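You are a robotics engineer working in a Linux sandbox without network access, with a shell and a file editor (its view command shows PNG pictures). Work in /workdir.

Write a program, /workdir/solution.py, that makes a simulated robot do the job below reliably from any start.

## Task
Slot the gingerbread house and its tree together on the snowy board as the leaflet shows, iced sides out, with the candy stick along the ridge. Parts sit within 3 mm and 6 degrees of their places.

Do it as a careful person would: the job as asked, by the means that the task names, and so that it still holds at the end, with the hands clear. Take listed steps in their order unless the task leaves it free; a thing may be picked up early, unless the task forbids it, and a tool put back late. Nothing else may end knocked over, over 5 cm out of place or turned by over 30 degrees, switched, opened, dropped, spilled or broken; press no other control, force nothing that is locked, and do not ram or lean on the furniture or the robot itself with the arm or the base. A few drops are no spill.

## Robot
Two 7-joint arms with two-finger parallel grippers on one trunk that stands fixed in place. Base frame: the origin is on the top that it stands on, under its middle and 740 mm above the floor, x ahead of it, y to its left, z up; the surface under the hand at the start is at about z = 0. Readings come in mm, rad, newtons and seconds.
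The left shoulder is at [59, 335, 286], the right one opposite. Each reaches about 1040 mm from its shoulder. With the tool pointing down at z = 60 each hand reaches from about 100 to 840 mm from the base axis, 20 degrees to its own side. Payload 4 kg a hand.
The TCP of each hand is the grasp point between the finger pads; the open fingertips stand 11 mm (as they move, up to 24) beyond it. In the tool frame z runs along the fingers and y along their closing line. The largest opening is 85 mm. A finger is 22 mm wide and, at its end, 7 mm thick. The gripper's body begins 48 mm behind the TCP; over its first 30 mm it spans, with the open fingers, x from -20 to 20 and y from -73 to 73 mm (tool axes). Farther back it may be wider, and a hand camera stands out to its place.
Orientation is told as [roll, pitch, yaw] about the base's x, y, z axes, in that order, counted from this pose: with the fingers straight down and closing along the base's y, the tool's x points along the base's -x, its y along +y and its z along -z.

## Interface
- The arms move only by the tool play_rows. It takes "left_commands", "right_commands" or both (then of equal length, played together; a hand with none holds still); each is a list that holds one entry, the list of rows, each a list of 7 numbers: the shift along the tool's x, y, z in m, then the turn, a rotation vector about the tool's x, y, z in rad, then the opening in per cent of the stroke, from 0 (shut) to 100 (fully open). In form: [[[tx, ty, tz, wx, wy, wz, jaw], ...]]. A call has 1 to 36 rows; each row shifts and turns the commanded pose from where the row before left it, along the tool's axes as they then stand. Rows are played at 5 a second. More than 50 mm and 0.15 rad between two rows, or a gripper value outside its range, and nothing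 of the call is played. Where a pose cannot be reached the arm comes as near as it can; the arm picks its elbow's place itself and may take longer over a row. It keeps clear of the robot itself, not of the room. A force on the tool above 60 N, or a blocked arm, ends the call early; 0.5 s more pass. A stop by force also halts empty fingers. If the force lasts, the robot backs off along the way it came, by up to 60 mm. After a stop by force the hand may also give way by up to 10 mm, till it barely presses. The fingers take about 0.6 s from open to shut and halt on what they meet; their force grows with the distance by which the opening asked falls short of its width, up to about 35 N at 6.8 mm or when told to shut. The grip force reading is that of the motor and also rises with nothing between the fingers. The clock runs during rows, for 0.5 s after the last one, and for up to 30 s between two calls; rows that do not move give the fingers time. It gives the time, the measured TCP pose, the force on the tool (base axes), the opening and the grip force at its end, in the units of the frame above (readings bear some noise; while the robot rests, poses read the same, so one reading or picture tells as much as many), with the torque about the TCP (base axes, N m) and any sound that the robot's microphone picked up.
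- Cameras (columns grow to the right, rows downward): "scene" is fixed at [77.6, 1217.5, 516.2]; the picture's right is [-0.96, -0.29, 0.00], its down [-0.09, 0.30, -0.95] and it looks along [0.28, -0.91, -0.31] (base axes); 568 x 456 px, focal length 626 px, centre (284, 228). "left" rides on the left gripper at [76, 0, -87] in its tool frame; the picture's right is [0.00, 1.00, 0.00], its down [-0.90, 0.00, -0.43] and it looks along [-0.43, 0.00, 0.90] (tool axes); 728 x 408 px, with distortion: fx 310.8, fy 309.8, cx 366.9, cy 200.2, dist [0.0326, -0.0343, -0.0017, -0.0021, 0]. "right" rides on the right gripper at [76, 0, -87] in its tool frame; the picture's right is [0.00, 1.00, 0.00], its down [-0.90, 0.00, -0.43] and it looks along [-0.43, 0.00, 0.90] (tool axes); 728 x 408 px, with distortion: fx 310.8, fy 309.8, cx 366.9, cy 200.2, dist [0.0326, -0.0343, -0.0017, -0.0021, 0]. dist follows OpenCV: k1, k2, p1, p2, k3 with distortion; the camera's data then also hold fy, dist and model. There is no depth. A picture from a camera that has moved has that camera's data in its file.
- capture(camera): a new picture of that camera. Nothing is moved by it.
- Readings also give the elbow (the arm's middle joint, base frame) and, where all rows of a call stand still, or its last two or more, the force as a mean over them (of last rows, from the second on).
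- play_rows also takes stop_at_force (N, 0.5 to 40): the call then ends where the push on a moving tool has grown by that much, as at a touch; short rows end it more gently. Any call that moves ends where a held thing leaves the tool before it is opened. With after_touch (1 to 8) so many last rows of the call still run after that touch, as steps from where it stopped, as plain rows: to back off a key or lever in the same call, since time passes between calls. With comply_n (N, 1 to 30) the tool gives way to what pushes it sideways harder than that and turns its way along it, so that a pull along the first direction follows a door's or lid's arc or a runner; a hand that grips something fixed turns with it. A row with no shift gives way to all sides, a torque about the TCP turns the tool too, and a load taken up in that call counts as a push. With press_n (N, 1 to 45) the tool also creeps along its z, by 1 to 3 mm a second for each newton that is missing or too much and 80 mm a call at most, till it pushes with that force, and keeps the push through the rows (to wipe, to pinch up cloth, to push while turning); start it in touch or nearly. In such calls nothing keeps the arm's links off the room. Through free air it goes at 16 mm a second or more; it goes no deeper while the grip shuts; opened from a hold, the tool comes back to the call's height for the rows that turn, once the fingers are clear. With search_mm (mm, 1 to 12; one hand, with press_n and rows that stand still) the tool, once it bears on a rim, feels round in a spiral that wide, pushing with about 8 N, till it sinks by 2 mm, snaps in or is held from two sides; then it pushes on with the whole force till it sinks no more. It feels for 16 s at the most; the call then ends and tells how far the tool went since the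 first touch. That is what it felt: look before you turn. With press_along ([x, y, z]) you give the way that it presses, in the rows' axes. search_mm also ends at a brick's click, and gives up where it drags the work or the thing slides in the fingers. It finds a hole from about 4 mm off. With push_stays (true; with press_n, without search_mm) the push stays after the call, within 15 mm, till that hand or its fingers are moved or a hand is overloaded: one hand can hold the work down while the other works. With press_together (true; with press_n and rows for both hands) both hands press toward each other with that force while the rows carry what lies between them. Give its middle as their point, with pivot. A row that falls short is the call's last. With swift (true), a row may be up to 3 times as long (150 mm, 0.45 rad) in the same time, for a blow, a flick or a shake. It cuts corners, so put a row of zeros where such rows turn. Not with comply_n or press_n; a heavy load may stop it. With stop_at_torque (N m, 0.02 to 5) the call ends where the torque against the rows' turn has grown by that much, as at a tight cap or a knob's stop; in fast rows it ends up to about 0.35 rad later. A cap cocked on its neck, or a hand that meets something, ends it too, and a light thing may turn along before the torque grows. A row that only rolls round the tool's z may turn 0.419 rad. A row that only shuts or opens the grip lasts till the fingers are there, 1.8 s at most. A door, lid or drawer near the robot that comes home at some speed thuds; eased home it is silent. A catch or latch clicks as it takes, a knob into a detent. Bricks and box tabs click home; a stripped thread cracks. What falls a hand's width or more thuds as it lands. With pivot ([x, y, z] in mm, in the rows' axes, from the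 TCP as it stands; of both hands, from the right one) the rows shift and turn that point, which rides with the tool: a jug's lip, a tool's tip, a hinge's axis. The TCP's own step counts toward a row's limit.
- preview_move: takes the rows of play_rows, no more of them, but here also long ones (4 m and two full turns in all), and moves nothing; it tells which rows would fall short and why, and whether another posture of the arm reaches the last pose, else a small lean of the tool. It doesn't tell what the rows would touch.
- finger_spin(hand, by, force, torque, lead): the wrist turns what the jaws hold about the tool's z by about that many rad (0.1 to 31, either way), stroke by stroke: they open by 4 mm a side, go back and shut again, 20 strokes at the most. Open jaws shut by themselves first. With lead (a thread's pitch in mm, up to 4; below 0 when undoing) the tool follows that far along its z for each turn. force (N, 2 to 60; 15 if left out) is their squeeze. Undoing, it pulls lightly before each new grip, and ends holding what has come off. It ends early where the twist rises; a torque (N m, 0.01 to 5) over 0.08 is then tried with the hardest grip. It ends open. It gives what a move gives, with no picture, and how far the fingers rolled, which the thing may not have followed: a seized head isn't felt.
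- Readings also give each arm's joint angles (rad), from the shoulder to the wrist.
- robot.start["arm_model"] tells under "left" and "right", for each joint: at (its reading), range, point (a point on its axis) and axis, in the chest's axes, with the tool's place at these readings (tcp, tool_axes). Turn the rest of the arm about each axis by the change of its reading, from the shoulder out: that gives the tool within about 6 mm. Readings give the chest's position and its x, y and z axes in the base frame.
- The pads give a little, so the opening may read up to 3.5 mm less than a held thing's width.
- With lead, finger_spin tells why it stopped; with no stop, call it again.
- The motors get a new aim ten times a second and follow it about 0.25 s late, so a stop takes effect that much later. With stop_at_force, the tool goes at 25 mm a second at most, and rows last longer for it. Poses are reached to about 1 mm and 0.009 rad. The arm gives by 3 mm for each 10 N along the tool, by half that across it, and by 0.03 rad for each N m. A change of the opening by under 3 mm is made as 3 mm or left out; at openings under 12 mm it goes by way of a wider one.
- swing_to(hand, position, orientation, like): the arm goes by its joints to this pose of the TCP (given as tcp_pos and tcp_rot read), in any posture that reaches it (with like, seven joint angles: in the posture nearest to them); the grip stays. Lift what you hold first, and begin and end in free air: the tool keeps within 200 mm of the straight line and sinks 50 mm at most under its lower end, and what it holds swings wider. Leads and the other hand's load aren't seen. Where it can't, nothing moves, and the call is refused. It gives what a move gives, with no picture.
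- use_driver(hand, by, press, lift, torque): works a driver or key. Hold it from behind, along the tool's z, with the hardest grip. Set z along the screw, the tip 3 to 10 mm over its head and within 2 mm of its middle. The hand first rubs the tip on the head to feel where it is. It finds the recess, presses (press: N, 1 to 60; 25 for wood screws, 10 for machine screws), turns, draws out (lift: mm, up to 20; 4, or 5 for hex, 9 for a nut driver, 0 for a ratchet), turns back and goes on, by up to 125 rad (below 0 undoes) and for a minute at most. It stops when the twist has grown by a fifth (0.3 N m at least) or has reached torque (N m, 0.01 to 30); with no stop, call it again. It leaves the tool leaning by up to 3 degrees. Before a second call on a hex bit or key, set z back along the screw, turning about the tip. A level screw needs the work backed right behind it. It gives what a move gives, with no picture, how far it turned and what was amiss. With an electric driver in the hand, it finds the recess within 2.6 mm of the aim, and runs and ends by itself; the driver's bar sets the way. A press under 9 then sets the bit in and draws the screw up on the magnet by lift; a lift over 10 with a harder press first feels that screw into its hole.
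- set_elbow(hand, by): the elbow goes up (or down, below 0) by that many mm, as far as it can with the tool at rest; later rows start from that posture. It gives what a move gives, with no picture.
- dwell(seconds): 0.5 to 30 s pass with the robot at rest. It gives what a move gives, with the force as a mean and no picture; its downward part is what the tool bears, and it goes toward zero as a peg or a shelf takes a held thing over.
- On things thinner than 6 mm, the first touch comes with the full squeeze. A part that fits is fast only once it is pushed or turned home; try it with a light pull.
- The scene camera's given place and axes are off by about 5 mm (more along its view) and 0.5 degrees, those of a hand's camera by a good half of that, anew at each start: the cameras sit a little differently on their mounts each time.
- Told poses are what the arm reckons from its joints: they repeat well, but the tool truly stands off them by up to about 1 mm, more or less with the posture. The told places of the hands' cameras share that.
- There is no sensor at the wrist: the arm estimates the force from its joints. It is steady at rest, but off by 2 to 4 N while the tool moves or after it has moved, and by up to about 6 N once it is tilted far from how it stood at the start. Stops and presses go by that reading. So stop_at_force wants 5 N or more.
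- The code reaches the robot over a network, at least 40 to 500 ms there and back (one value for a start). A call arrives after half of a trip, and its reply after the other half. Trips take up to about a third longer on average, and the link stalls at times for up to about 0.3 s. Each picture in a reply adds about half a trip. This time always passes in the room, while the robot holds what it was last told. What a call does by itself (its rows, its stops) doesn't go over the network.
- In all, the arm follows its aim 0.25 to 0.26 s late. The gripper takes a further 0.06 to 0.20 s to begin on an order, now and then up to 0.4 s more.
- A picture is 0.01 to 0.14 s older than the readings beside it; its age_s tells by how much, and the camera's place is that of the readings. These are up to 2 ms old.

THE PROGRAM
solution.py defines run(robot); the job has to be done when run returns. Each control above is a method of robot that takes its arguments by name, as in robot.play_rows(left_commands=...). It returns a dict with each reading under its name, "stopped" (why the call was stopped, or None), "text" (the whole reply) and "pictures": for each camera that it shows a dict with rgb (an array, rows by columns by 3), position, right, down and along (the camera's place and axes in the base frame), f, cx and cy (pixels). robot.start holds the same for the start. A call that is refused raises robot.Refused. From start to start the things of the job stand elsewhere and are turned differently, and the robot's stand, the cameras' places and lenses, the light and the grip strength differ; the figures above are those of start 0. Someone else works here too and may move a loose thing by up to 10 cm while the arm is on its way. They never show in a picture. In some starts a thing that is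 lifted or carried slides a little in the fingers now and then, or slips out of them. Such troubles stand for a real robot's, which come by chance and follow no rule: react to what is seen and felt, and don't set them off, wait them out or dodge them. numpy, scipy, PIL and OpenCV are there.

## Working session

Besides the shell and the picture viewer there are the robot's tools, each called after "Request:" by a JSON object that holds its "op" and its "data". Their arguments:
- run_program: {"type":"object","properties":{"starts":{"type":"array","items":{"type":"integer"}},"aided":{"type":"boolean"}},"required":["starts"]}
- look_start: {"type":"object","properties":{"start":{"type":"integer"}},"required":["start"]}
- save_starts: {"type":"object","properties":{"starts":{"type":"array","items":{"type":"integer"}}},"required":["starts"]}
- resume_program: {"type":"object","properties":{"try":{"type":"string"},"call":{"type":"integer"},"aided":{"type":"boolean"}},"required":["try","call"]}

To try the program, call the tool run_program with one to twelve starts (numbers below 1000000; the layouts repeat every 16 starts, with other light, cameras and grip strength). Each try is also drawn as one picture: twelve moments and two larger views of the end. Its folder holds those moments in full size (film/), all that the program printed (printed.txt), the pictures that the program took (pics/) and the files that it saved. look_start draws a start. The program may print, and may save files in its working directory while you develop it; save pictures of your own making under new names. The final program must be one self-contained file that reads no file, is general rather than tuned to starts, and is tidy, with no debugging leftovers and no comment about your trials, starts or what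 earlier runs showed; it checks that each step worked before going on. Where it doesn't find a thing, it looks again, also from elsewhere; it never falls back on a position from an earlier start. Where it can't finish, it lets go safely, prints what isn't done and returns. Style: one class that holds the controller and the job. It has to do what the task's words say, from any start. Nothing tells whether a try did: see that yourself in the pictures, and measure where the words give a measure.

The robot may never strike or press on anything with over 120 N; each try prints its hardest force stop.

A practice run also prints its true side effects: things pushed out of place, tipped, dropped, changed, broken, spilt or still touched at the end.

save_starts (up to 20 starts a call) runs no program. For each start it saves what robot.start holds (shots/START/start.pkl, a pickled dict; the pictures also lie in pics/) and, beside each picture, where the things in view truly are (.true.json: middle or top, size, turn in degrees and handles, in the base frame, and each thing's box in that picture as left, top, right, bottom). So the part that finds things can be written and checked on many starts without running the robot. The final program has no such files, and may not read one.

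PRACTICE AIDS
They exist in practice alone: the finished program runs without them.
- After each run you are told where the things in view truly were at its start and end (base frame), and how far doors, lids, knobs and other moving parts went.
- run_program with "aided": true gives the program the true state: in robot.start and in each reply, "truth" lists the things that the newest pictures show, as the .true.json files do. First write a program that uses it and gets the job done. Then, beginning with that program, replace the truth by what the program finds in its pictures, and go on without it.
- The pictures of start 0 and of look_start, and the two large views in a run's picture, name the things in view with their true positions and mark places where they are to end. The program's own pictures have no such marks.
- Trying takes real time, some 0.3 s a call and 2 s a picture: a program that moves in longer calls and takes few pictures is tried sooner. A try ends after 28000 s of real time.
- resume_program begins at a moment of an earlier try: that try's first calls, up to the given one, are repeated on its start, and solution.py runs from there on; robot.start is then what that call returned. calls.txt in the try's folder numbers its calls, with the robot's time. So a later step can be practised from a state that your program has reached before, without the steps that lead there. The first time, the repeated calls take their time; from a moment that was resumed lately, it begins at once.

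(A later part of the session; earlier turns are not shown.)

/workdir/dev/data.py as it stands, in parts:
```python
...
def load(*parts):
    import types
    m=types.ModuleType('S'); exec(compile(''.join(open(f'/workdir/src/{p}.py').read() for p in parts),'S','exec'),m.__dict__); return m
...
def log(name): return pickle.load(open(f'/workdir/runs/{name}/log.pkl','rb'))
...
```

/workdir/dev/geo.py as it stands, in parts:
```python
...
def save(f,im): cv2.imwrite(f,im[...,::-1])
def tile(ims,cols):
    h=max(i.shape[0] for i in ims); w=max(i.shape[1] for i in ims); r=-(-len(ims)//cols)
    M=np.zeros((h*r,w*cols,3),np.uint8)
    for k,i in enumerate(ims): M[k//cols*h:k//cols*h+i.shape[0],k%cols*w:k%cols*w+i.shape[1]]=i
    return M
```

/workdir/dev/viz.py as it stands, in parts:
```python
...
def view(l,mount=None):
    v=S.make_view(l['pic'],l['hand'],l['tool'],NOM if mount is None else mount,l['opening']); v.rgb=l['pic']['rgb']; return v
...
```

```bash
cd /workdir; cat src/d_arm.py src/e_class.py
```

```text
# ---------------------------------------------------------------------------------- arm and hand

TIP = 24.0                                   # the fingertips of a nearly shut hand, beyond the TCP
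WRIST = 310.0                                # from the TCP back to the wrist
REACH = 715.0                                # from the shoulder to the wrist, at the most
ROW_SHIFT, ROW_TURN = 48.0, 0.145            # the longest row
OVER_ALL = 345.0                             # a TCP this high clears the leaflet


def fingertip(opening):
    return min(TIP, np.sqrt(57.0 ** 2 - (opening / 2 - 5) ** 2) - 32)


def hand_balls(opening):
    """Balls (x, y, z, radius in the tool's frame) that fill the hand and its camera."""
    inner, tip = opening / 2, fingertip(opening)
    finger = [(x, inner + 3.5, tip - 3.5, 3.5) for x in (-6, 6)]
    finger += [(x, inner + 5, tip - back, 5) for x in (-6, 6) for back in (11, 20, 30)]
    finger += [(x, inner + y, tip - back, r) for x in (-7, 7) for y, back, r in [(12, 46, 12), (22, 54, 12)]]
    finger += [(0, 42 + inner / 3, -75, 20)]
    body = [(0, 0, -70, 26), (0, 0, -100, 42), (0, 0, -140, 44), (0, 0, -190, 48), (0, 0, -250, 50),
            (82, 0, -101, 23), (55, 0, -118, 14), (-48, 0, -104, 22), (52, 0, -155, 28)]
    return np.array(finger + [(x, -y, z, r) for x, y, z, r in finger] + body, float)


def make_arm(start, hand):
    model, axes = start["arm_model"][hand], np.array(start["chest axes"])
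    points = np.array(model["point"]) @ axes + start["chest position"]
    tool = shift(*(np.array(model["tcp"]) @ axes + start["chest position"]))
    tool[:3, :3] = (np.array(model["tool_axes"]) @ axes).T
    spin = unit(np.array(model["axis"]) @ axes)
    return Record(at=np.array(model["at"]), limits=np.array(model["range"]), points=points, spin=spin,
                  cross=np.cross(np.eye(3), spin[:, None]), tool=tool, shoulder=points[1])


def forward(arm, joints):
    """For many sets of joint angles: tool poses, a point of each joint's axis, and the axes."""
    turned, moved = np.tile(np.eye(3), (len(joints), 1, 1)), np.zeros((len(joints), 3))
    points, axes = [], []
    for i, angle in enumerate((joints - arm.at).T[..., None, None]):
        points.append(turned @ arm.points[i] + moved)
        axes.append(turned @ arm.spin[i])
        turned = turned @ (np.eye(3) + np.sin(angle) * arm.cross[i]
                           + (1 - np.cos(angle)) * (arm.cross[i] @ arm.cross[i]))
        moved = points[-1] - turned @ arm.points[i]
    poses = np.tile(np.eye(4), (len(joints), 1, 1))
    poses[:, :3, :3], poses[:, :3, 3] = turned, moved
    return poses @ arm.tool, np.stack(points, 1), np.stack(axes, 1)


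def follow(arm, joints, goals, rounds=2):
    """Brings many arms toward their goals by the least joint motion, as the controller does."""
    for _ in range(rounds):
        poses, points, axes = forward(arm, joints)
        miss = np.c_[(goals - poses)[:, :3, 3] / 300,
                     np.cross(poses[:, :3, :3], goals[:, :3, :3], axis=1).sum(2) / 2]
        slope = np.concatenate([np.cross(axes, poses[:, None, :3, 3] - points) / 300, axes], 2)
        square = slope.transpose(0, 2, 1) @ slope + 2e-3 * np.eye(6)
        joints = joints + (slope @ np.linalg.solve(square, miss[..., None]))[..., 0]
    return joints, norm(miss), points


def segment_distance(points, start, end):
    part = np.clip((points - start) @ (end - start) / ((end - start) @ (end - start)), 0, 1)
    return norm(points - start - part[..., None] * (end - start))


# ---------------------------------------------------------------------------------- the job

PARKED = {"left": (330, 560, OVER_ALL), "right": (330, -560, OVER_ALL)}
GRIP_HEIGHT = {"wall": 52, "gable": 94, "short tree": 56, "tall tree": 90.5}     # of the TCP
OPENING = {"roof": 46.0, "candy": 28.0, **dict.fromkeys(PLATES, 30.0)}
WIDTH = {"roof": 22.0, "candy": 10.0, **dict.fromkeys(PLATES, THICK)}
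CONTACTS = {"wall": (8,), "gable": (60, 30), "short tree": (8,), "tall tree": (64, 32),
            "roof": (12,), "candy": (4,)}    # how far short of home a part may first catch
STAND_OFF = {"wall": 24, "gable": 74, "short tree": 24, "tall tree": 78, "roof": 60, "candy": 35}


def standard_grips(kind):
    """Ways to hold a part: the tool's pose in the part's frame, and a cost for being awkward."""
    grips = []
    for heading in (0, np.pi):
        for lean in (0, -20 * DEG, 20 * DEG):
            if kind == "roof":
                skews, point, depth = (0, -25 * DEG, 25 * DEG), 15 + 7 * abs(lean), TIP - 6
            elif kind == "candy":
                skews, point, depth = (0,), 4 * abs(lean), TIP - 3.5
            else:
                skews, point, depth = (0,), GRIP_HEIGHT[kind] - 12 + 10 * abs(lean), 12
            for skew in skews:
                grip = shift(z=point) @ turn(Z * (heading + skew)) @ DOWN @ turn(Y * lean) @ shift(z=-depth)
                grips.append((grip, abs(lean) * (8 if kind == "roof" else 40) + abs(skew) * 5))
    return grips


class HouseBuilder:
    def __init__(self, robot):
        self.robot = robot
        self.now = robot.start
        self.arms = {hand: make_arm(robot.start, hand) for hand in HANDS}
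        self.aim = {hand: self.tool(hand) for hand in HANDS}
        self.jaw = dict.fromkeys(HANDS, 100.0)
        self.parked = set()
        self.board = None
        self.parts = []
        self.held = None

    # ------------------------------------------------------------------------------ moving

    def tool(self, hand):
        rolled = turn(Rotation.from_euler("xyz", self.now[hand + "_tcp_rot"]).as_rotvec())
        return shift(*self.now[hand + "_tcp_pos"]) @ rolled @ DOWN

    def joints(self, hand):
        return np.array(self.now[hand + "_joint angles"])

    def rows(self, hand, steps):
        """Rows from the hand's aim through steps of (pose, opening or None, longest shift)."""
        rows = []
        for goal, opening, stride in steps:
            if opening is not None:
                self.jaw[hand] = min(100.0, opening / 0.85)
            start, whole = self.aim[hand], difference(self.aim[hand], goal)
            count = int(np.ceil(max(norm(whole[:3]) / stride, norm(whole[3:]) / ROW_TURN, 0.5)))
            for k in range(1, count + 1):
                pose = start @ offset(whole * k / count)
                row = difference(self.aim[hand], pose) * np.repeat([0.001, 1], 3)
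                rows.append((np.round(row, 7).tolist() + [self.jaw[hand]], pose))
                self.aim[hand] = pose
        return rows

    def play(self, steps, **options):
        """Plays the steps of one or both hands, and tells whether they ran to their end."""
        rows = {hand: self.rows(hand, steps[hand]) for hand in steps}
        length = max(map(len, rows.values()))
        for hand, own in rows.items():
            own += [([0.0] * 6 + [self.jaw[hand]], self.aim[hand])] * (length - len(own))
        for first in range(0, length, 36):
            commands = {hand + "_commands": [[row for row, _ in own[first:first + 36]]]
                        for hand, own in rows.items()}
            self.now = self.robot.play_rows(**commands, **options)
            if self.now["stopped"]:
                for hand in rows:
                    self.aim[hand] = self.tool(hand)
                return False
        arrived = True
        for hand in rows:
            miss = difference(self.aim[hand], self.tool(hand))
            near = norm(miss[:3]) < 4 and norm(miss[3:]) < 0.03
            if not (options and near):
                self.aim[hand] = self.aim[hand] @ offset(miss * (0.25 if near else 1))
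            arrived &= near
        return arrived

    def ceiling(self, hand, poses):
        """The greatest height at which the arm still reaches each of these tool poses."""
        shoulder = self.arms[hand].shoulder
        wrist = poses[..., :3, 3] - WRIST * poses[..., :3, 2] - shoulder
        return poses[..., 2, 3] - wrist[..., 2] + np.sqrt(np.maximum(REACH ** 2 - norm(wrist[..., :2]) ** 2, 0))

    def strain(self, hand, joints, points, poses):
        """A cost for each posture: for joints near their ends, a low arm and the robot in the way."""
        arm = self.arms[hand]
        margin = np.minimum(joints - arm.limits[:, 0], arm.limits[:, 1] - joints)
        cost = (np.maximum(1 - margin / 0.3, 0) ** 2 * [10, 10, 10, 25, 10, 20, 6]).sum(1)
        cost += 8 * np.maximum(1 - abs(joints[:, 5]) / 0.3, 0)
        links = np.stack([points[:, 2], points[:, 3], (points[:, 3] + points[:, 5]) / 2], 1)
        cost += np.maximum(345 - points[:, 2, 2], 0) + np.maximum(345 - points[:, 3, 2], 0)
        balls = np.array([(0, 0, -10, 30), (82, 0, -101, 26), (0, 0, -90, 60), (0, 0, -170, 60), (0, 0, -290, 52)])
        centres = np.concatenate([balls[:, :3] @ poses[:, :3, :3].transpose(0, 2, 1)
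                                  + poses[:, None, :3, 3], links], 1)
        radii = np.r_[balls[:, 3], 48, 48, 48]
        other = HANDS[1 - HANDS.index(hand)]
        foot = self.arms[other].shoulder * [1, 1, 0]
        rods = [(0 * Z, 100 * Z, 50), (100 * Z, np.array([-190, 0, 850]), 20),
                (foot, foot + 700 * Z, 55), (np.array(PARKED[other]), np.array(PARKED[other]) + WRIST * Z, 90)]
        gap = np.min([segment_distance(centres, a, b) - radii - r for a, b, r in rods], (0, 2))
        own = segment_distance(centres[:, :5], arm.shoulder * [1, 1, 0], arm.shoulder) - radii[:5] - 52
        return cost + (np.maximum(35 - np.minimum(gap, own.min(1)), 0) / 5) ** 2

    def rehearse(self, hand, paths, counts):
        """Costs (about seconds) of many paths of tool coordinates, so many steps to each leg."""
        joints = np.tile(self.joints(hand), (len(paths), 1))
        cost = np.zeros(len(paths))
        for leg, count in enumerate(counts):
            start, span = paths[:, leg], paths[:, leg + 1] - paths[:, leg]
            cost += np.maximum(norm(span[:, :3]) / ROW_SHIFT, norm(span[:, 3:]) / ROW_TURN) / 5
            worst = np.zeros(len(paths))
            for k in range(1, count + 1):
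                goals = tool_poses(start + span * k / count)
                joints, miss, points = follow(self.arms[hand], joints, goals, 4 if k == count else 2)
                worst = np.maximum(worst, self.strain(hand, joints, points, goals))
            cost += worst + 5000 * np.maximum(miss - 0.005, 0)
        return cost

    @staticmethod
    def windings(start, goal):
        """The goal's coordinates, for turning there from the start one way round or the other."""
        short = wrap(goal[5] - start[5])
        return [np.r_[goal[:5], start[5] + angle] for angle in (short, short - np.copysign(2 * np.pi, short))]

    def things(self):
        return [thing for thing in [self.board] + self.parts if thing and thing is not self.held]

    def clear_heights(self, hand, poses):
        """For each tool pose, the height at which the hand and its load pass over what is there."""
        balls = hand_balls(self.jaw[hand] * 0.85)
        if self.held:
            rim = apply(self.held.in_hand, SHAPES[self.held.kind][0].edges[::4, 0])
            balls = np.vstack([balls, np.c_[rim, np.zeros(len(rim))]])
        reach = balls[:, :3] @ poses[:, :3, :3].transpose(0, 2, 1)
        spots = reach[..., :2] + poses[:, None, :2, 3]
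        ground = np.full(spots.shape[:2], 24.0)
        for thing in self.things():
            hull = apply(thing.pose, HULLS[thing.kind])
            middle, size, angle = cv2.minAreaRect(hull[:, :2].astype(np.float32))
            local = abs((spots - middle) @ turn(Z * angle * DEG)[:2, :2]) - np.array(size) / 2
            over = norm(np.maximum(local, 0)) < balls[:, 3] + 22
            ground[over] = np.maximum(ground[over], hull[:, 2].max())
        return (ground + balls[:, 3] - reach[..., 2]).max(1) + 14

    def route(self, hand, goal, start=None, height=0.0):
        """Steps that take the hand to a pose, over all that stands between."""
        first = tool_coordinates(self.aim[hand] if start is None else start)
        ends = self.windings(first, tool_coordinates(goal))
        last = ends[np.argmin(self.rehearse(hand, np.array([[first, end] for end in ends]), [10]))]
        span = last - first
        count = int(max(norm(span[:2]) / ROW_SHIFT, norm(span[3:]) / ROW_TURN)) + 1
        fine = tool_poses(first + span * np.linspace(0, 1, 3 * count + 1)[:, None])
        need = np.maximum(self.clear_heights(hand, fine), np.minimum(height, self.ceiling(hand, fine)))
        need = np.maximum(need, np.minimum(fine[:, 2, 3], self.ceiling(hand, fine)))
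        need = np.minimum(np.maximum.accumulate(need), np.maximum.accumulate(need[::-1])[::-1])
        need = np.maximum(need, np.maximum(np.r_[need[1:], 0], np.r_[0, need[:-1]]) - 8)
        poses = [at_height(pose, z) for pose, z in zip(fine[::3], need[::3])]
        if need[0] < first[2] + 10:
            poses = poses[1:]
        if need[-1] < last[2] + 10:
            poses = poses[:-1]
        return [(pose, None, ROW_SHIFT + 1.5) for pose in poses + [goal]]

    def travel(self, hand, goal, opening=None, before=(), height=0.0):
        """Moves through free air, after some first steps; tells whether the hand got there."""
        if hand in self.parked:
            self.parked.discard(hand)
            height = OVER_ALL
        steps = self.route(hand, goal, before[-1][0] if before else None, height)
        steps[0] = (steps[0][0], opening, steps[0][2])
        if self.play({hand: list(before) + steps}):
            return True
        return not self.now["stopped"] and self.play({hand: [(goal, None, ROW_SHIFT)]})

    def parking(self, hand):
        """The steps to the hand's place of rest, where it keeps its heading relative to the arm."""
        shoulder, here = self.arms[hand].shoulder, tool_coordinates(self.aim[hand])
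        bearings = [np.arctan2(*(np.array(spot[:2]) - shoulder[:2])[::-1]) for spot in (here, PARKED[hand])]
        heading = here[5] + wrap(bearings[1] - bearings[0])
        return self.route(hand, tool_poses(np.r_[PARKED[hand], 0, 0, heading]), height=OVER_ALL)

    def make_way_for(self, hand):
        other = HANDS[1 - HANDS.index(hand)]
        if other not in self.parked:
            self.play({other: self.parking(other)})
            self.parked.add(other)

    def unwind(self, hand):
        """Brings an arm whose shoulder is turned backward into the usual posture, high up."""
        arm, joints = self.arms[hand], self.joints(hand)
        if joints[1] > 0 or abs(joints[0]) < 1.5:
            return
        goal = at_height(self.aim[hand], OVER_ALL + 60)
        self.play({hand: [(goal, None, ROW_SHIFT)]})
        like = self.joints(hand) * [1, -1, 1, 1, 1, 1, 1]
        like[[0, 2]] = wrap(like[[0, 2]] + np.pi)
        self.now = self.robot.swing_to(
            hand=hand, position=goal[:3, 3].tolist(), like=np.clip(like, *arm.limits.T).tolist(),
            orientation=Rotation.from_matrix((goal @ DOWN)[:3, :3]).as_euler("xyz").tolist())
        self.aim[hand] = self.tool(hand)

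    # ------------------------------------------------------------------------------ planning

    def hand_gap(self, pose, opening, part):
        """The least distance of the hand, at this pose, from the table and all things but one."""
        balls = hand_balls(opening)
        centres = apply(pose, balls[:, :3])
        gaps = [distance_to(SHAPES[thing.kind][:2], thing.pose, centres) for thing in self.things()
                if thing is not part and norm(thing.pose[:3, 3] - pose[:3, 3]) < 300]
        return (np.min(gaps + [centres[:, 2]], 0) - balls[:, 3]).min()

    def open_places(self, kind):
        taken = [part.place for part in self.parts if part.kind == kind]
        return [index for index in range(len(PLACES[kind])) if index not in taken]

    def choose(self, kind):
        """The easiest way to take a loose part of this kind to a place, minding the part after it."""
        loose = [part for part in self.parts if part.kind == kind and part.place is None]
        places, plans = self.open_places(kind), []
        for hand in HANDS:
            here, own, paths = tool_coordinates(self.aim[hand]), [], []
            for part in loose:
                for grip, awkward in standard_grips(kind):
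                    pick = part.pose @ grip
                    if self.ceiling(hand, pick) <= pick[2, 3]:
                        continue
                    for place in places:
                        for way in EITHER_WAY[kind]:
                            put = self.board.pose @ PLACES[kind][place] @ way @ grip
                            if self.ceiling(hand, put) <= put[2, 3]:
                                continue
                            cost = awkward + 6 * (hand in self.parked) + 5 * (kind == "roof" and put[2, 0] < 0)
                            for there in self.windings(here, tool_coordinates(pick)):
                                for home in self.windings(there, tool_coordinates(put)):
                                    up = [np.r_[spot[:2], spot[2] + 100, spot[3:]] for spot in (there, home)]
                                    paths.append([here, up[0], there, up[0], up[1], home])
                                    own.append(Record(hand=hand, part=part, grip=grip, place=place, way=way,
                                                      pick=pick, put=put, cost=cost))
            if own:
                for plan, cost in zip(own, self.rehearse(hand, np.array(paths), [6, 1, 1, 6, 1])):
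                    plan.cost += cost
            plans += own
        best = {}
        for plan in sorted(plans, key=lambda plan: plan.cost):
            key = (id(plan.part), plan.place)
            if key not in best and plan.cost < 400 and min(
                    self.hand_gap(pose, OPENING[kind], plan.part) for pose in (plan.pick, plan.put)) > -1.5:
                best[key] = plan

        def with_next(plan):
            rest = [other.cost for other in best.values()
                    if other.part is not plan.part and other.place != plan.place]
            return plan.cost + 0.95 * min(rest, default=500)

        return min(best.values(), key=with_next, default=None)
```

```bash
cd /workdir; cat dev/aided.py dev/fake.py dev/data.py dev/viz.py
```

```text
    # ------------------------------------------------------------------------------ aided
    def truth_pose(self,t,kind):
        c=np.array(t['centre']); yaw=t['yaw']*DEG
        if kind=='candy': return shift(*c)@turn(Z*(yaw+np.pi/2))
        return shift(c[0],c[1],t['foot_top_z'][0])@turn(Z*yaw)
    def take_truth(self,truth):
        names={'snowy cake board':'board','gingerbread side wall':'wall','gingerbread gable':'gable','gingerbread roof':'roof','short biscuit tree':'short tree','tall biscuit tree':'tall tree','candy stick':'candy'}
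        for t in truth:
            k=names.get(t['name'])
            if not k: continue
            P=self.truth_pose(t,k)
            if k=='board':
                if self.board is None: self.board=Record(kind='board',pose=P)
                self.board.pose=P; continue
            if t['centre'][2]>70 or norm(np.array(t['centre'][:2])-self.board.pose[:2,3])<120 if self.board else False: continue
            same=[p for p in self.parts if p.kind==k]
            near=[p for p in same if norm(p.pose[:2,3]-P[:2,3])<130]
            if near:
                if near[0].place is None and near[0] is not self.held:
                    if norm(near[0].pose[:2,3]-P[:2,3])>3: print('MOVED',k,near[0].pose[:3,3].round(),t)
                    near[0].pose=P
            elif len(same)<len(PLACES[k]): self.parts.append(Record(kind=k,pose=P,place=None))
    def snap(self,hand,tag):
        r=self.robot.capture(camera=hand)
        LOG.append(dict(tag=tag,hand=hand,pic=r['pictures'][hand],truth=r['truth'],tool=self.tool(hand),opening=self.now[hand+'_opening'],t=self.now['t']))
        self.take_truth(r['truth']); return r['truth']
    def say(self,hand,tag):
        print(f"{self.now['t']:.1f} {tag} {hand} {self.now[hand+'_tcp_pos']} q{np.round(self.joints(hand),2).tolist()} f{self.now[hand+'_ft_force']} o{self.now[hand+'_opening']} {self.now['stopped'] or ''}"[:330], [l for l in self.now['text'].split('\n') if 'reach' in l or 'sound' in l or 'hear' in l or 'short' in l])
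    def survey(self):
        self.take_truth(self.robot.start['truth'])
        for h in HANDS: self.unwind(h); self.say(h,'unwound')
        for x,lean in ((300,15),(520,5)):
            steps={h:self.route(h,shift(x,s*200,OVER_ALL)@turn(Y*lean*DEG)@DOWN,height=OVER_ALL) for h,s in zip(HANDS,(1,-1))}
            self.play(steps)
            for h in HANDS: self.say(h,'survey'); self.snap(h,'survey')
    def rel(self,truth,hand):
        T=self.tool(hand)
        for t in truth:
            if norm(np.array(t['centre'])-T[:3,3])<70 and 'board' not in t['name']:
                print('    near:',t['name'],'in tool',apply(inverse(T),np.array(t['centre'])).round(1),'in board',apply(inverse(self.board.pose),np.array(t['centre'])).round(1),'yaw',round(t['yaw']-np.degrees(np.arctan2(self.board.pose[1,0],self.board.pose[0,0]))),'tilt',t['tilt'])
    def place_one(self,kind):
        t0=time.process_time(); plan=self.choose(kind); print('PLAN',kind,plan and (plan.hand,plan.place,round(plan.cost,1),tool_coordinates(plan.grip).round(2).tolist()),round(time.process_time()-t0,2))
        if not plan: return False
        hand,part=plan.hand,plan.part
        self.make_way_for(hand)
        top=apply(part.pose,HULLS[kind])[:,2].max()
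        for tag in ('high','low'):
            pick=part.pose@plan.grip
            z=max(top+TIP+14,170 if tag=='high' else 85)
            look=pick@shift(z=-(z-pick[2,3])/-pick[2,2])
            if tag=='high': self.travel(hand,look,OPENING[kind])
            else: self.play({hand:[(look,None,40)]})
            self.say(hand,tag); self.snap(hand,kind+' '+tag)
        pick=part.pose@plan.grip
        self.play({hand:[(pick@shift(z=-(look[2,3]-pick[2,3]-5)),None,5),(pick,None,5)]},stop_at_force=8); self.say(hand,'down')
        self.play({hand:[(self.aim[hand],0,5)]}); self.say(hand,'shut'); self.rel(self.snap(hand,kind+' shut'),hand)
        part.in_hand=inverse(self.tool(hand))@part.pose; self.held=part
        def goal(): return self.board.pose@PLACES[kind][plan.place]@plan.way
        out=goal()[:3,2]
        self.travel(hand,shift(*(out*STAND_OFF[kind]))@goal()@inverse(part.in_hand),before=[(shift(z=22)@self.aim[hand],None,11)])
        self.say(hand,'carried'); self.rel(self.snap(hand,kind+' carried'),hand)
        if self.now['stopped'] or self.now[hand+'_opening']<2:
            print(self.now['text']); self.robot.dwell(seconds=1); r=self.robot.capture(camera='scene'); print(r['truth']); self.snap(hand,'dropped')
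            part.place=plan.place; self.held=None; self.play({hand:[(at_height(self.aim[hand],200),40,40)]}); self.snap(hand,'dropped'); return True
        put=goal()@inverse(part.in_hand)
        at=lambda d: shift(*(out*d))@put
        steps=[]
        if kind in ('roof','candy'): self.play({hand:[(at(CONTACTS[kind][0]+12),None,20)]}); self.rel(self.snap(hand,kind+' near'),hand)
        for d in CONTACTS[kind]: steps+=[(at(d+3),None,5),(at(d-3),None,3)]
        steps+=[(at(3),None,5)]*(CONTACTS[kind][-1]>8)+[(at(-3),None,2)]
        self.play({hand:steps},stop_at_force=7); self.say(hand,'in'); print('    left',((self.tool(hand)-put)[:3,3]@out).round(1))
        self.held=None; part.place=plan.place; part.pose=goal()
        a=self.aim[hand]
        self.play({hand:[(a,OPENING[kind],5),(a@shift(z=-30),None,15),(shift(z=25)@a@shift(z=-50),None,40)]}); self.say(hand,'out'); tr=self.snap(hand,kind+' out')
        for t in tr:
            c=apply(inverse(self.board.pose),np.array(t['centre']))
            if abs(c[0])<130 and abs(c[1])<90 and 'board' not in t['name']: print('      on board',t['name'],c.round(1),round(t['yaw']-np.degrees(np.arctan2(self.board.pose[1,0],self.board.pose[0,0]))),t['tilt'])
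        print('      board',self.board.pose[:3,3],round(np.degrees(np.arctan2(self.board.pose[1,0],self.board.pose[0,0]))))
        return True
    def build(self):
        self.survey()
        for kind in PLACES:
            for _ in PLACES[kind]: self.place_one(kind)

import time,pickle
LOG=[]
def run(robot):
    try: HouseBuilder(robot).build()
    finally: pickle.dump(LOG,open('log.pkl','wb'))
# kinematic stand-in for the robot: checks plans offline (truth only)
import sys,pickle,json,numpy as np,importlib.util
spec=importlib.util.spec_from_file_location('S','/workdir/solution.py'); S=importlib.util.module_from_spec(spec); spec.loader.exec_module(S)
class Fake:
    Refused=ValueError
    def __init__(s,n):
        s.start=pickle.load(open(f'/workdir/shots/{n}/start.pkl','rb')); seen={}
        for c in ['scene','left','right']:
            for t in json.load(open(f'/workdir/shots/{n}/pics/000_{c}.true.json'))['things']: seen[(t['name'],tuple(t['centre']))]=t
        s.start['truth']=list(seen.values()); s.now=dict(s.start); s.arms={h:S.make_arm(s.start,h) for h in S.HANDS}
        s.q={h:np.array(s.start[h+'_joint angles']) for h in S.HANDS}; s.cmd={h:S.forward(s.arms[h],s.q[h][None])[0][0] for h in S.HANDS}; s.minm=9;s.minz=999
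    def rep(s):
        s.now=dict(s.now); s.now['text']=''
        for h in S.HANDS:
            T=S.forward(s.arms[h],s.q[h][None])[0][0]
            s.now[h+'_tcp_pos']=T[:3,3].round(1).tolist(); s.now[h+'_tcp_rot']=S.Rotation.from_matrix((T@S.DOWN)[:3,:3]).as_euler('xyz').tolist(); s.now[h+'_joint angles']=s.q[h].tolist()
        return s.now
    def play_rows(s,**kw):
        for h in S.HANDS:
            if h+'_commands' in kw:
                rows=kw[h+'_commands'][0]; assert len(rows)<=36
                for r in rows:
                    assert S.norm(np.array(r[:3]))<=0.05 and S.norm(np.array(r[3:6]))<=0.15,r
                    s.cmd[h]=s.cmd[h]@S.offset(np.array(r[:6])*np.repeat([1000,1],3))
                    q,m,p=S.follow(s.arms[h],s.q[h][None],s.cmd[h][None],5); s.q[h]=q[0]
                    mm=np.minimum(q[0]-s.arms[h].limits[:,0],s.arms[h].limits[:,1]-q[0]); 
                    if mm.min()<s.minm: s.minm=mm.min(); s.minj=mm.argmin()+1
                    s.minz=min(s.minz,p[0,2,2])
                s.now[h+'_opening']=max(6,rows[-1][6]*.85)
        s.now['t']+=len(rows)*.2+.7; return s.rep()
    def swing_to(s,hand,position,orientation,like):
        s.cmd[hand]=S.shift(*position)@S.turn(S.Rotation.from_euler('xyz',orientation).as_rotvec())@S.DOWN
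        s.q[hand]=S.follow(s.arms[hand],np.array([like]),s.cmd[hand][None],9)[0][0]; return s.rep()
    def capture(s,camera): s.now['t']+=.4; return dict(pictures={camera:None},truth=[])
if __name__=='__main__':
    import io,contextlib
    for n in map(int,sys.argv[1:]):
        f=Fake(n); b=io.StringIO()
        with contextlib.redirect_stdout(b): S.HouseBuilder(f).build()
        L=[l for l in b.getvalue().split('\n') if l.startswith('PLAN')]
        print(n,'t',round(f.now['t']),'margin',round(f.minm,2),f.minj,'minz',round(f.minz),' '.join((lambda p:f"{p[0][0]}{p[2]}/{np.degrees(np.hypot(*p[3][3:5])):.0f}" if p else 'NONE')(eval(l[l.find('('):l.rfind(')')+1].replace('np.float64','')) if '(' in l else None) for l in L), 'cpu',max(float(l.split()[-1]) for l in L))
import sys,pickle,json,numpy as np,cv2,importlib.util,time
sys.path.insert(0,'/workdir/dev')
from geo import rect,save,tile,proj
def load(*parts):
    import types
    m=types.ModuleType('S'); exec(compile(''.join(open(f'/workdir/src/{p}.py').read() for p in parts),'S','exec'),m.__dict__); return m
NAMES={'snowy cake board':'board','gingerbread side wall':'wall','gingerbread gable':'gable','gingerbread roof':'roof','short biscuit tree':'short tree','tall biscuit tree':'tall tree','candy stick':'candy'}
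def true_things(S,truth):
    out=[]
    for t in truth:
        k=NAMES.get(t['name'])
        if not k: continue
        c=np.array(t['centre']); yaw=t['yaw']*S.DEG
        if k=='candy': P=S.shift(*c)@S.turn(S.Z*(yaw+np.pi/2))
        elif k=='board': P=S.shift(c[0],c[1],0)@S.turn(S.Z*yaw)
        elif k=='roof': P=S.shift(*c)@S.turn(S.Z*yaw)@S.turn(S.Y*t['tilt']*S.DEG)@S.shift(z=-10)
        else: P=S.shift(*c)@S.turn(S.Z*yaw)@S.shift(z=-t['size'][2]/2)
        out.append(S.Record(kind=k,pose=P,t=t))
    return out
def log(name): return pickle.load(open(f'/workdir/runs/{name}/log.pkl','rb'))
def shots(n):
    st=pickle.load(open(f'/workdir/shots/{n}/start.pkl','rb')); seen={}
    for c in ['scene','left','right']:
        for t in json.load(open(f'/workdir/shots/{n}/pics/000_{c}.true.json'))['things']: seen[(t['name'],tuple(t['centre']))]=t
    return st,list(seen.values())
from data import *
S=load('a_head','b_shapes','c_vision','c_search','d_arm')
NOM=S.shift(76.3,0,-86.6); NOM[:3,:3]=np.transpose([[0,1,0],[-np.cos(.4455),0,-np.sin(.4455)],[-np.sin(.4455),0,np.cos(.4455)]])
def view(l,mount=None):
    v=S.make_view(l['pic'],l['hand'],l['tool'],NOM if mount is None else mount,l['opening']); v.rgb=l['pic']['rgb']; return v
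def draw(v,things,scale=2,crop=None,gain=1):
    im=cv2.resize(v.rgb,None,fx=scale,fy=scale,interpolation=cv2.INTER_CUBIC)
    im=(255*(im/255.)**(1/gain)).astype(np.uint8)
    for t in things:
        e=S.visible_edges(v,t,[o for o in things if o is not t])
        if not len(e): continue
        p=(S.project(v,S.apply(t.pose,e[:,:3]))[0]+.5)*scale-.5
        for q,k in zip(p,e[:,9]): cv2.circle(im,tuple((q*16).round().astype(int).tolist()),14,{1:(0,255,255),0:(255,255,0),-1:(0,0,255)}[int(k)],-1,cv2.LINE_AA,4)
    if crop: im=im[crop[1]*scale:crop[3]*scale,crop[0]*scale:crop[2]*scale]
    return im
np.set_printoptions(precision=2,suppress=True,linewidth=170)
def fixlog(name):
    L=log(name)
    for hand in ('left','right'):
        own=[l for l in L if l['hand']==hand]
        if len(own)<8: continue
        A=np.vstack([np.c_[np.eye(3),l['tool'][:3,:3]] for l in own]); b=np.concatenate([np.array(l['pic']['position'])-l['tool'][:3,3] for l in own])
        x=np.linalg.lstsq(A,b,rcond=None)[0]; W=x[:3]
        for l in own: l['pic']['position']=np.array(l['pic']['position'])-W*[1,1,1]
        for l in own: l['tool']=S.camera_pose(l['pic'])@S.inverse(NOM)
    return L
```

View /workdir/start0/pics/000_scene.png

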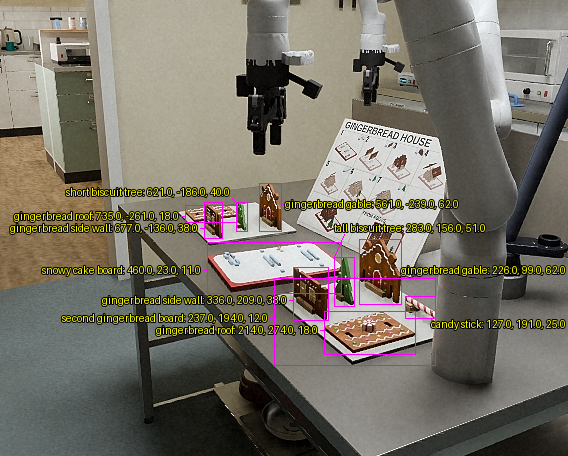

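```bash
cd /workdir; ls runs runs/006_start1 runs/006_start1/* | head -120; cat runs/008_start3/printed.txt | head -50; cat dev/geo.py; cat dev/exp2.py
```

```text
runs/006_start1/calls.txt
runs/006_start1/film.png
runs/006_start1/log.pkl
runs/006_start1/printed.txt
runs/006_start1/solution.py

runs:
002_start5
003_start5
004_start5
005_start5
006_start1
006_start3
006_start5
006_start6
007_start5
008_start3
008_start7
008_start9

runs/006_start1:
calls.txt
film
film.png
log.pkl
pics
printed.txt
solution.py

runs/006_start1/film:
00_0s.png
01_16s.png
02_28s.png
03_46s.png
04_59s.png
05_70s.png
06_82s.png
07_101s.png
08_116s.png
09_146s.png
10_165s.png
11_190s.png

runs/006_start1/pics:
000_left.json
000_left.png
000_right.json
000_right.png
000_scene.json
000_scene.png
002_left.json
002_left.png
003_right.json
003_right.png
005_left.json
005_left.png
006_right.json
006_right.png
011_right.json
011_right.png
013_right.json
013_right.png
017_right.json
017_right.png
019_right.json
019_right.png
023_right.json
023_right.png
025_right.json
025_right.png
028_right.json
028_right.png
032_right.json
032_right.png
035_right.json
035_right.png
039_right.json
039_right.png
041_right.json
041_right.png
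043_right.json
043_right.png
047_right.json
047_right.png
049_right.json
049_right.png
052_scene.json
052_scene.png
053_right.json
053_right.png
055_right.json
055_right.png
058_right.json
058_right.png
060_right.json
060_right.png
064_right.json
064_right.png
067_right.json
067_right.png
071_right.json
071_right.png
074_right.json
074_right.png
076_right.json
076_right.png
080_right.json
080_right.png
082_right.json
082_right.png
085_right.json
085_right.png
088_right.json
088_right.png
091_right.json
091_right.png
093_right.json
093_right.png
097_right.json
097_right.png
0.0 unwound left [280.8, 599.7, 311.4] q[-1.21, 0.13, -0.36, 1.72, 0.04, 1.3, -2.3] f[0.0, 0.0, 0.0] o85.2  []
0.0 unwound right [444.0, -119.0, 332.9] q[0.12, 0.36, -0.56, 1.39, 0.19, 1.44, 2.47] f[0.0, 0.0, 0.0] o85.2  []
10.3 survey left [299.6, 200.1, 344.7] q[-0.5, 0.19, -1.05, 1.66, 0.03, 1.61, 2.58] f[-1.1, 1.2, 1.1] o85.2  []
10.3 survey right [300.4, -199.6, 345.2] q[-0.11, 0.12, -0.57, 1.66, -0.04, 1.61, 2.69] f[0.7, 1.6, -0.2] o85.2  []
12.4 survey left [520.1, 200.3, 345.3] q[-0.17, 0.61, -0.88, 1.09, 0.41, 1.71, 2.54] f[-0.6, -0.5, -0.8] o85.2  []
12.4 survey right [520.3, -200.0, 343.9] q[-0.01, 0.52, -0.51, 1.11, 0.21, 1.65, 2.7] f[0.4, 0.8, 2.0] o85.2  []
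roof asked 21 (1.6, 21.1, 0.1) 21.1 0.0
roof asked 20.5 (1.6, 21.1, 0.8) 21.1 2.1
roof asked 20 (1.6, 20.9, 2.9) 20.9 3.0
roof asked 19.5 (1.6, 20.9, 3.3) 20.9 3.2
roof asked 19 (1.5, 20.4, 3.5) 18.5 35.9
roof asked 18 (1.6, 18.5, 0.9) 18.5 0.8
wall asked 6.5 (1.4, 6.7, 0.7) 6.7 1.3
wall asked 6 (1.4, 6.7, 3.6) 6.7 3.9
wall asked 5.5 (1.3, 6.7, 4.6) 6.7 4.7
wall asked 5 (1.1, 6.7, 5.2) 6.7 4.8
wall asked 4 (1.0, 6.5, 12.2) 6.5 12.2
wall asked 3 (1.3, 6.5, 15.3) 6.5 15.1
candy asked 9.5 (1.3, 10.1, 0.1) 10.1 0.0
candy asked 9 (1.1, 9.6, 5.4) 9.6 5.5
candy asked 8 (1.0, 9.6, 23.6) 9.6 23.3
candy asked 7 (1.3, 9.6, 25.1) 9.6 25.4
candy asked 5 (1.3, 9.6, 27.1) 9.6 26.9
import numpy as np, cv2, pickle
def proj(pic,P):
    P=np.asarray(P,float); d=P-pic['position']
    z=d@pic['along']; x=d@pic['right']/z; y=d@pic['down']/z
    if 'dist' in pic:
        k1,k2,p1,p2,k3=pic['dist']; r2=x*x+y*y; g=1+k1*r2+k2*r2*r2+k3*r2**3
        x,y=x*g+2*p1*x*y+p2*(r2+2*x*x), y*g+p1*(r2+2*y*y)+2*p2*x*y
    return np.stack([pic['f']*x+pic['cx'],pic.get('fy',pic['f'])*y+pic['cy']],-1)
def rect(pic,o,u,v,ur,vr,s,grid=10,gain=1.0):
    U,V=np.meshgrid(np.arange(ur[0],ur[1],1/s),np.arange(vr[1],vr[0],-1/s))
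    P=np.array(o,float)+U[...,None]*np.array(u,float)+V[...,None]*np.array(v,float)
    q=proj(pic,P).astype(np.float32)
    im=cv2.remap(pic['rgb'],q[...,0],q[...,1],cv2.INTER_CUBIC)
    im=np.clip(255*(im/255.)**(1/gain),0,255).astype(np.uint8)
    if grid:
        o2=im.copy()
        for a in range(int(np.ceil(ur[0]/grid))*grid,int(ur[1]),grid):
            X=int(round((a-ur[0])*s)); cv2.line(o2,(X,0),(X,im.shape[0]),(0,255,255),1)
        for b in range(int(np.ceil(vr[0]/grid))*grid,int(vr[1]),grid):
            Y=int(round((vr[1]-b)*s)); cv2.line(o2,(0,Y),(im.shape[1],Y),(0,255,255),1)
        im=cv2.addWeighted(im,0.7,o2,0.3,0)
        for a in range(int(np.ceil(ur[0]/grid))*grid,int(ur[1]),grid):
            X=int(round((a-ur[0])*s)); cv2.putText(im,str(a),(X+2,12),0,0.4,(255,255,0),1)
        for b in range(int(np.ceil(vr[0]/grid))*grid,int(vr[1]),grid):
            Y=int(round((vr[1]-b)*s)); cv2.putText(im,str(b),(2,Y-2),0,0.4,(255,255,0),1)
    return im
def save(f,im): cv2.imwrite(f,im[...,::-1])
def tile(ims,cols):
    h=max(i.shape[0] for i in ims); w=max(i.shape[1] for i in ims); r=-(-len(ims)//cols)
    M=np.zeros((h*r,w*cols,3),np.uint8)
    for k,i in enumerate(ims): M[k//cols*h:k//cols*h+i.shape[0],k%cols*w:k%cols*w+i.shape[1]]=i
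    return M

def run(robot):
    b=HouseBuilder(robot)
    try:
        b.survey()
        for kind,asks,wide in (('roof',(21,20.5,20,19.5,19,18),30),('wall',(6.5,6,5.5,5,4,3),14),('candy',(9.5,9,8,7,5),16)):
            plan=b.choose(kind); hand=plan.hand; b.make_way_for(hand); a=plan.pick
            b.travel(hand,a@shift(z=-70),OPENING[kind]); b.play({hand:[(a@shift(z=-25),None,30),(a,None,8)]})
            b.play({hand:[(a,wide,5)]*3}); b.snap(hand,kind+' before')
            for w in asks:
                t=b.now['t']; b.play({hand:[(a,w,5)]}); first=(round(b.now['t']-t,1),b.now[hand+'_opening'],b.now[hand+'_grip_force'])
                b.play({hand:[(a,w,5)]*4}); print(kind,'asked',w,first,b.now[hand+'_opening'],b.now[hand+'_grip_force'])
                if kind=='roof': b.snap(hand,f'{kind} {w}')
                b.play({hand:[(a,wide,5)]*3})
                if kind=='roof': b.snap(hand,f'{kind} after {w}')
            b.play({hand:[(a@shift(z=-70),None,30)]})
    finally: pickle.dump(LOG,open('log.pkl','wb'))
```

```bash
cd /workdir/dev; cat > /tmp/v1.py <<'E'
import sys; sys.path.insert(0,'/workdir/dev')
from viz import *
L=log('006_start3')
print([(i,l['tag']) for i,l in enumerate(L)])
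ims=[l['pic']['rgb'] for l in L if l['tag'] in('wall carried','gable carried','short tree carried','tall tree carried','wall low','gable low')][:10]
save('/tmp/a.png',tile(ims,2))
E
python3 /tmp/v1.py; python3 - <<'E'
import json
print(json.load(open('/workdir/shots/3/pics/000_scene.true.json')))
E
```

```text
[(0, 'survey'), (1, 'survey'), (2, 'survey'), (3, 'survey'), (4, 'wall high'), (5, 'wall low'), (6, 'wall shut'), (7, 'wall carried'), (8, 'wall out'), (9, 'wall high'), (10, 'wall low'), (11, 'wall shut'), (12, 'wall carried'), (13, 'wall out'), (14, 'gable high'), (15, 'gable low'), (16, 'gable shut'), (17, 'gable carried'), (18, 'gable out'), (19, 'gable high'), (20, 'gable low'), (21, 'gable shut'), (22, 'gable carried'), (23, 'gable out'), (24, 'roof high'), (25, 'roof low'), (26, 'roof shut'), (27, 'roof carried'), (28, 'roof near'), (29, 'roof out'), (30, 'roof high'), (31, 'roof low'), (32, 'roof shut'), (33, 'roof carried'), (34, 'roof near'), (35, 'roof out'), (36, 'candy high'), (37, 'candy low'), (38, 'candy shut'), (39, 'candy carried'), (40, 'candy near'), (41, 'candy out'), (42, 'short tree high'), (43, 'short tree low'), (44, 'short tree shut'), (45, 'short tree carried'), (46, 'short tree out'), (47, 'tall tree high'), (48, 'tall tree low'), (49, 'tall tree shut'), (50, 'tall tree carried'), (51, 'tall tree out')]
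{'time_s': 0.0, 'things': [{'name': 'snowy cake board', 'centre': [486.0, 28.0, 11.0], 'size': [260.0, 180.0, 22.0], 'yaw': -62.0, 'tilt': 0, 'foot_top_z': [0.0, 22.0], 'box': [195, 200, 395, 304]}, {'name': 'gingerbread side wall', 'centre': [371.0, -173.0, 38.0], 'size': [116.0, 7.0, 60.0], 'yaw': 45.0, 'tilt': 0, 'foot_top_z': [8.0, 68.0], 'box': [256, 272, 297, 367]}, {'name': 'gingerbread gable', 'centre': [262.0, -64.0, 62.0], 'size': [126.0, 7.0, 109.0], 'yaw': 45.0, 'tilt': 0, 'foot_top_z': [8.0, 117.0], 'box': [134, 234, 194, 338]}, {'name': 'gingerbread roof', 'centre': [151.0, -153.0, 18.0], 'size': [92.0, 124.0, 20.0], 'yaw': -131.0, 'tilt': 0, 'foot_top_z': [8.0, 28.0], 'box': [28, 336, 160, 418]}, {'name': 'short biscuit tree', 'centre': [318.0, -120.0, 40.0], 'size': [60.0, 7.0, 64.0], 'yaw': 45.0, 'tilt': 0, 'foot_top_z': [8.0, 72.0], 'box': [210, 276, 236, 337]}, {'name': 'gingerbread side wall', 'centre': [704.0, 159.0, 38.0], 'size': [116.0, 7.0, 60.0], 'yaw': 45.0, 'tilt': 0, 'foot_top_z': [8.0, 68.0], 'box': [360, 148, 381, 201]}, {'name': 'gingerbread gable', 'centre': [594.0, 269.0, 62.0], 'size': [126.0, 7.0, 109.0], 'yaw': 45.0, 'tilt': 0, 'foot_top_z': [8.0, 117.0], 'box': [279, 123, 305, 189]}, {'name': 'gingerbread roof', 'centre': [778.0, 308.0, 18.0], 'size': [92.0, 124.0, 20.0], 'yaw': 73.0, 'tilt': 0, 'foot_top_z': [8.0, 28.0], 'box': [336, 144, 398, 165]}, {'name': 'tall biscuit tree', 'centre': [651.0, 212.0, 51.0], 'size': [60.0, 7.0, 86.0], 'yaw': 45.0, 'tilt': 0, 'foot_top_z': [8.0, 94.0], 'box': [325, 140, 338, 188]}, {'name': 'candy stick', 'centre': [686.0, 368.0, 25.0], 'size': [10.0, 10.0, 110.0], 'yaw': 135.0, 'tilt': 90, 'foot_top_z': [20.0, 30.0], 'box': [305, 135, 322, 156]}, {'name': 'first gingerbread board', 'centre': [272.0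, -159.0, 10.0], 'size': [270.0, 230.0, 19.0], 'yaw': 45.0, 'tilt': 0, 'foot_top_z': [0.0, 19.0], 'box': [41, 280, 324, 456]}, {'name': 'gingerbread leaflet', 'centre': [275.0, 235.0, 133.0], 'size': [420.0, 193.0, 265.0], 'yaw': 37.0, 'tilt': 0, 'foot_top_z': [0.0, 265.0], 'box': [0, 36, 245, 293]}]}
```

View /tmp/a.png

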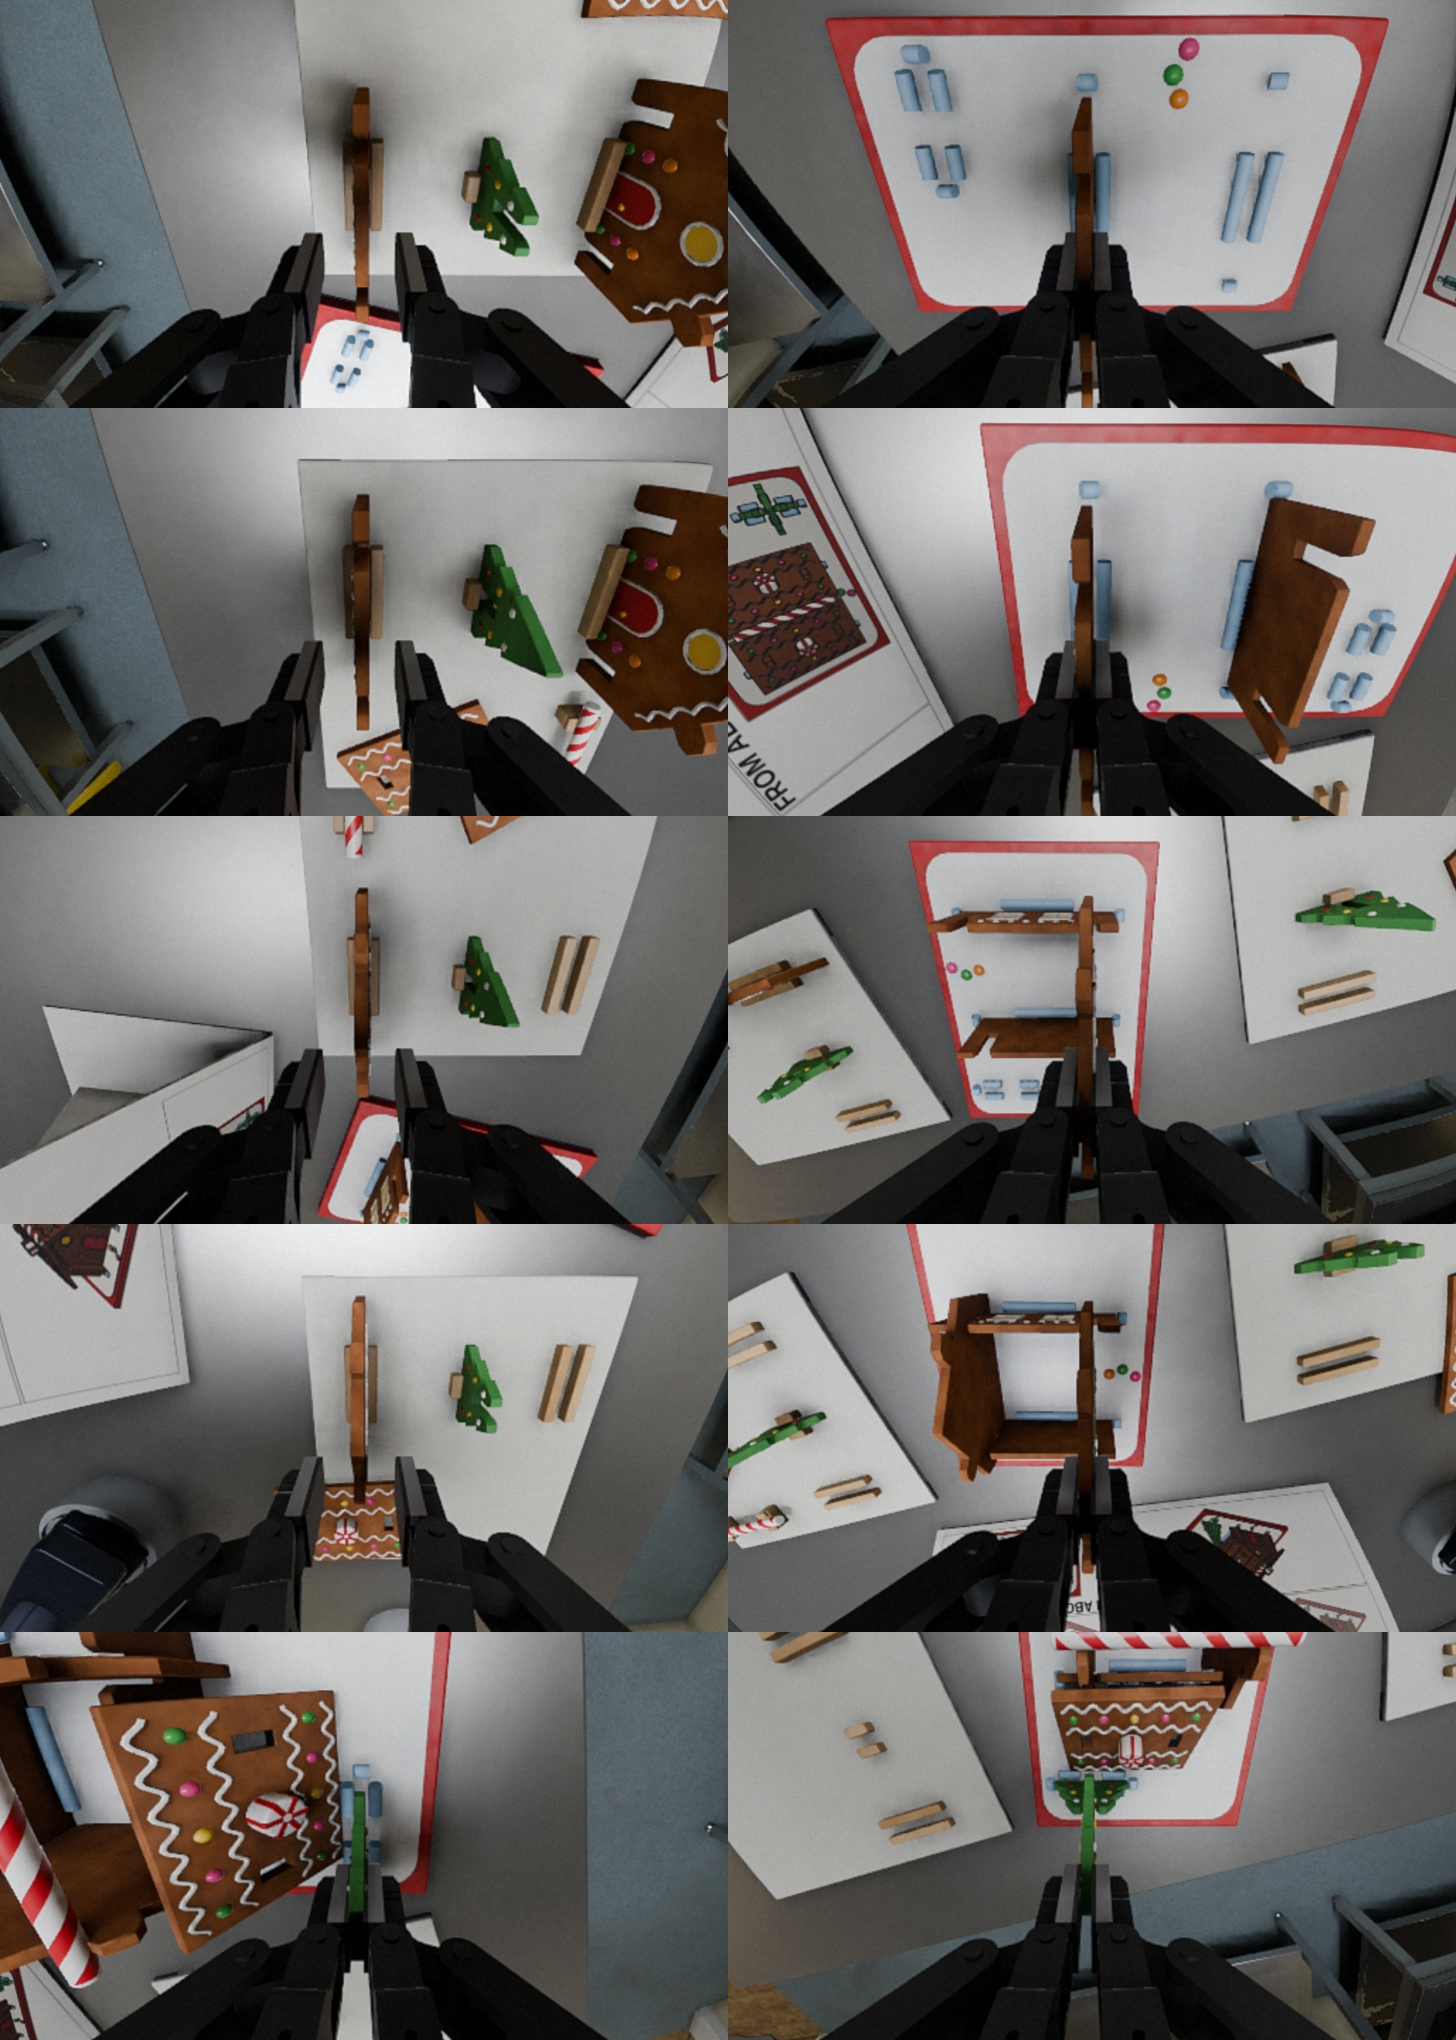

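```bash
cd /workdir; head -20 runs/008_start3/calls.txt | cut -c1-200; cat > /tmp/v2.py <<'E'
import sys; sys.path.insert(0,'/workdir/dev')
from viz import *
ims=[]
for r in ('008_start7','008_start9'):
  L=log(r)
  for l in L[:4]:
    v=view(l); c=v.colours
    ims.append(cv2.resize(v.rgb,None,fx=.66,fy=.66,interpolation=cv2.INTER_AREA)); ims.append(cv2.resize((np.dstack([np.maximum(c['brown'],c['red']),np.maximum(c['green'],c['brown']*.6),c['blue']])*255).astype(np.uint8),None,fx=.66,fy=.66,interpolation=cv2.INTER_AREA))
save('/tmp/a.png',tile(ims,4))
E
python3 /tmp/v2.py
```

```text
1 7.9 s play_rows
2 10.3 s play_rows
3 10.4 s capture
4 10.7 s capture
5 12.4 s play_rows
6 12.6 s capture
7 12.8 s capture
8 15.6 s play_rows
9 18.3 s play_rows
10 20.2 s play_rows
11 21.6 s play_rows
12 21.8 s capture
13 23.2 s play_rows
14 24.7 s play_rows
15 24.8 s capture
16 26.2 s play_rows
17 26.3 s capture
18 27.8 s play_rows
19 29.2 s play_rows
20 29.4 s capture
```

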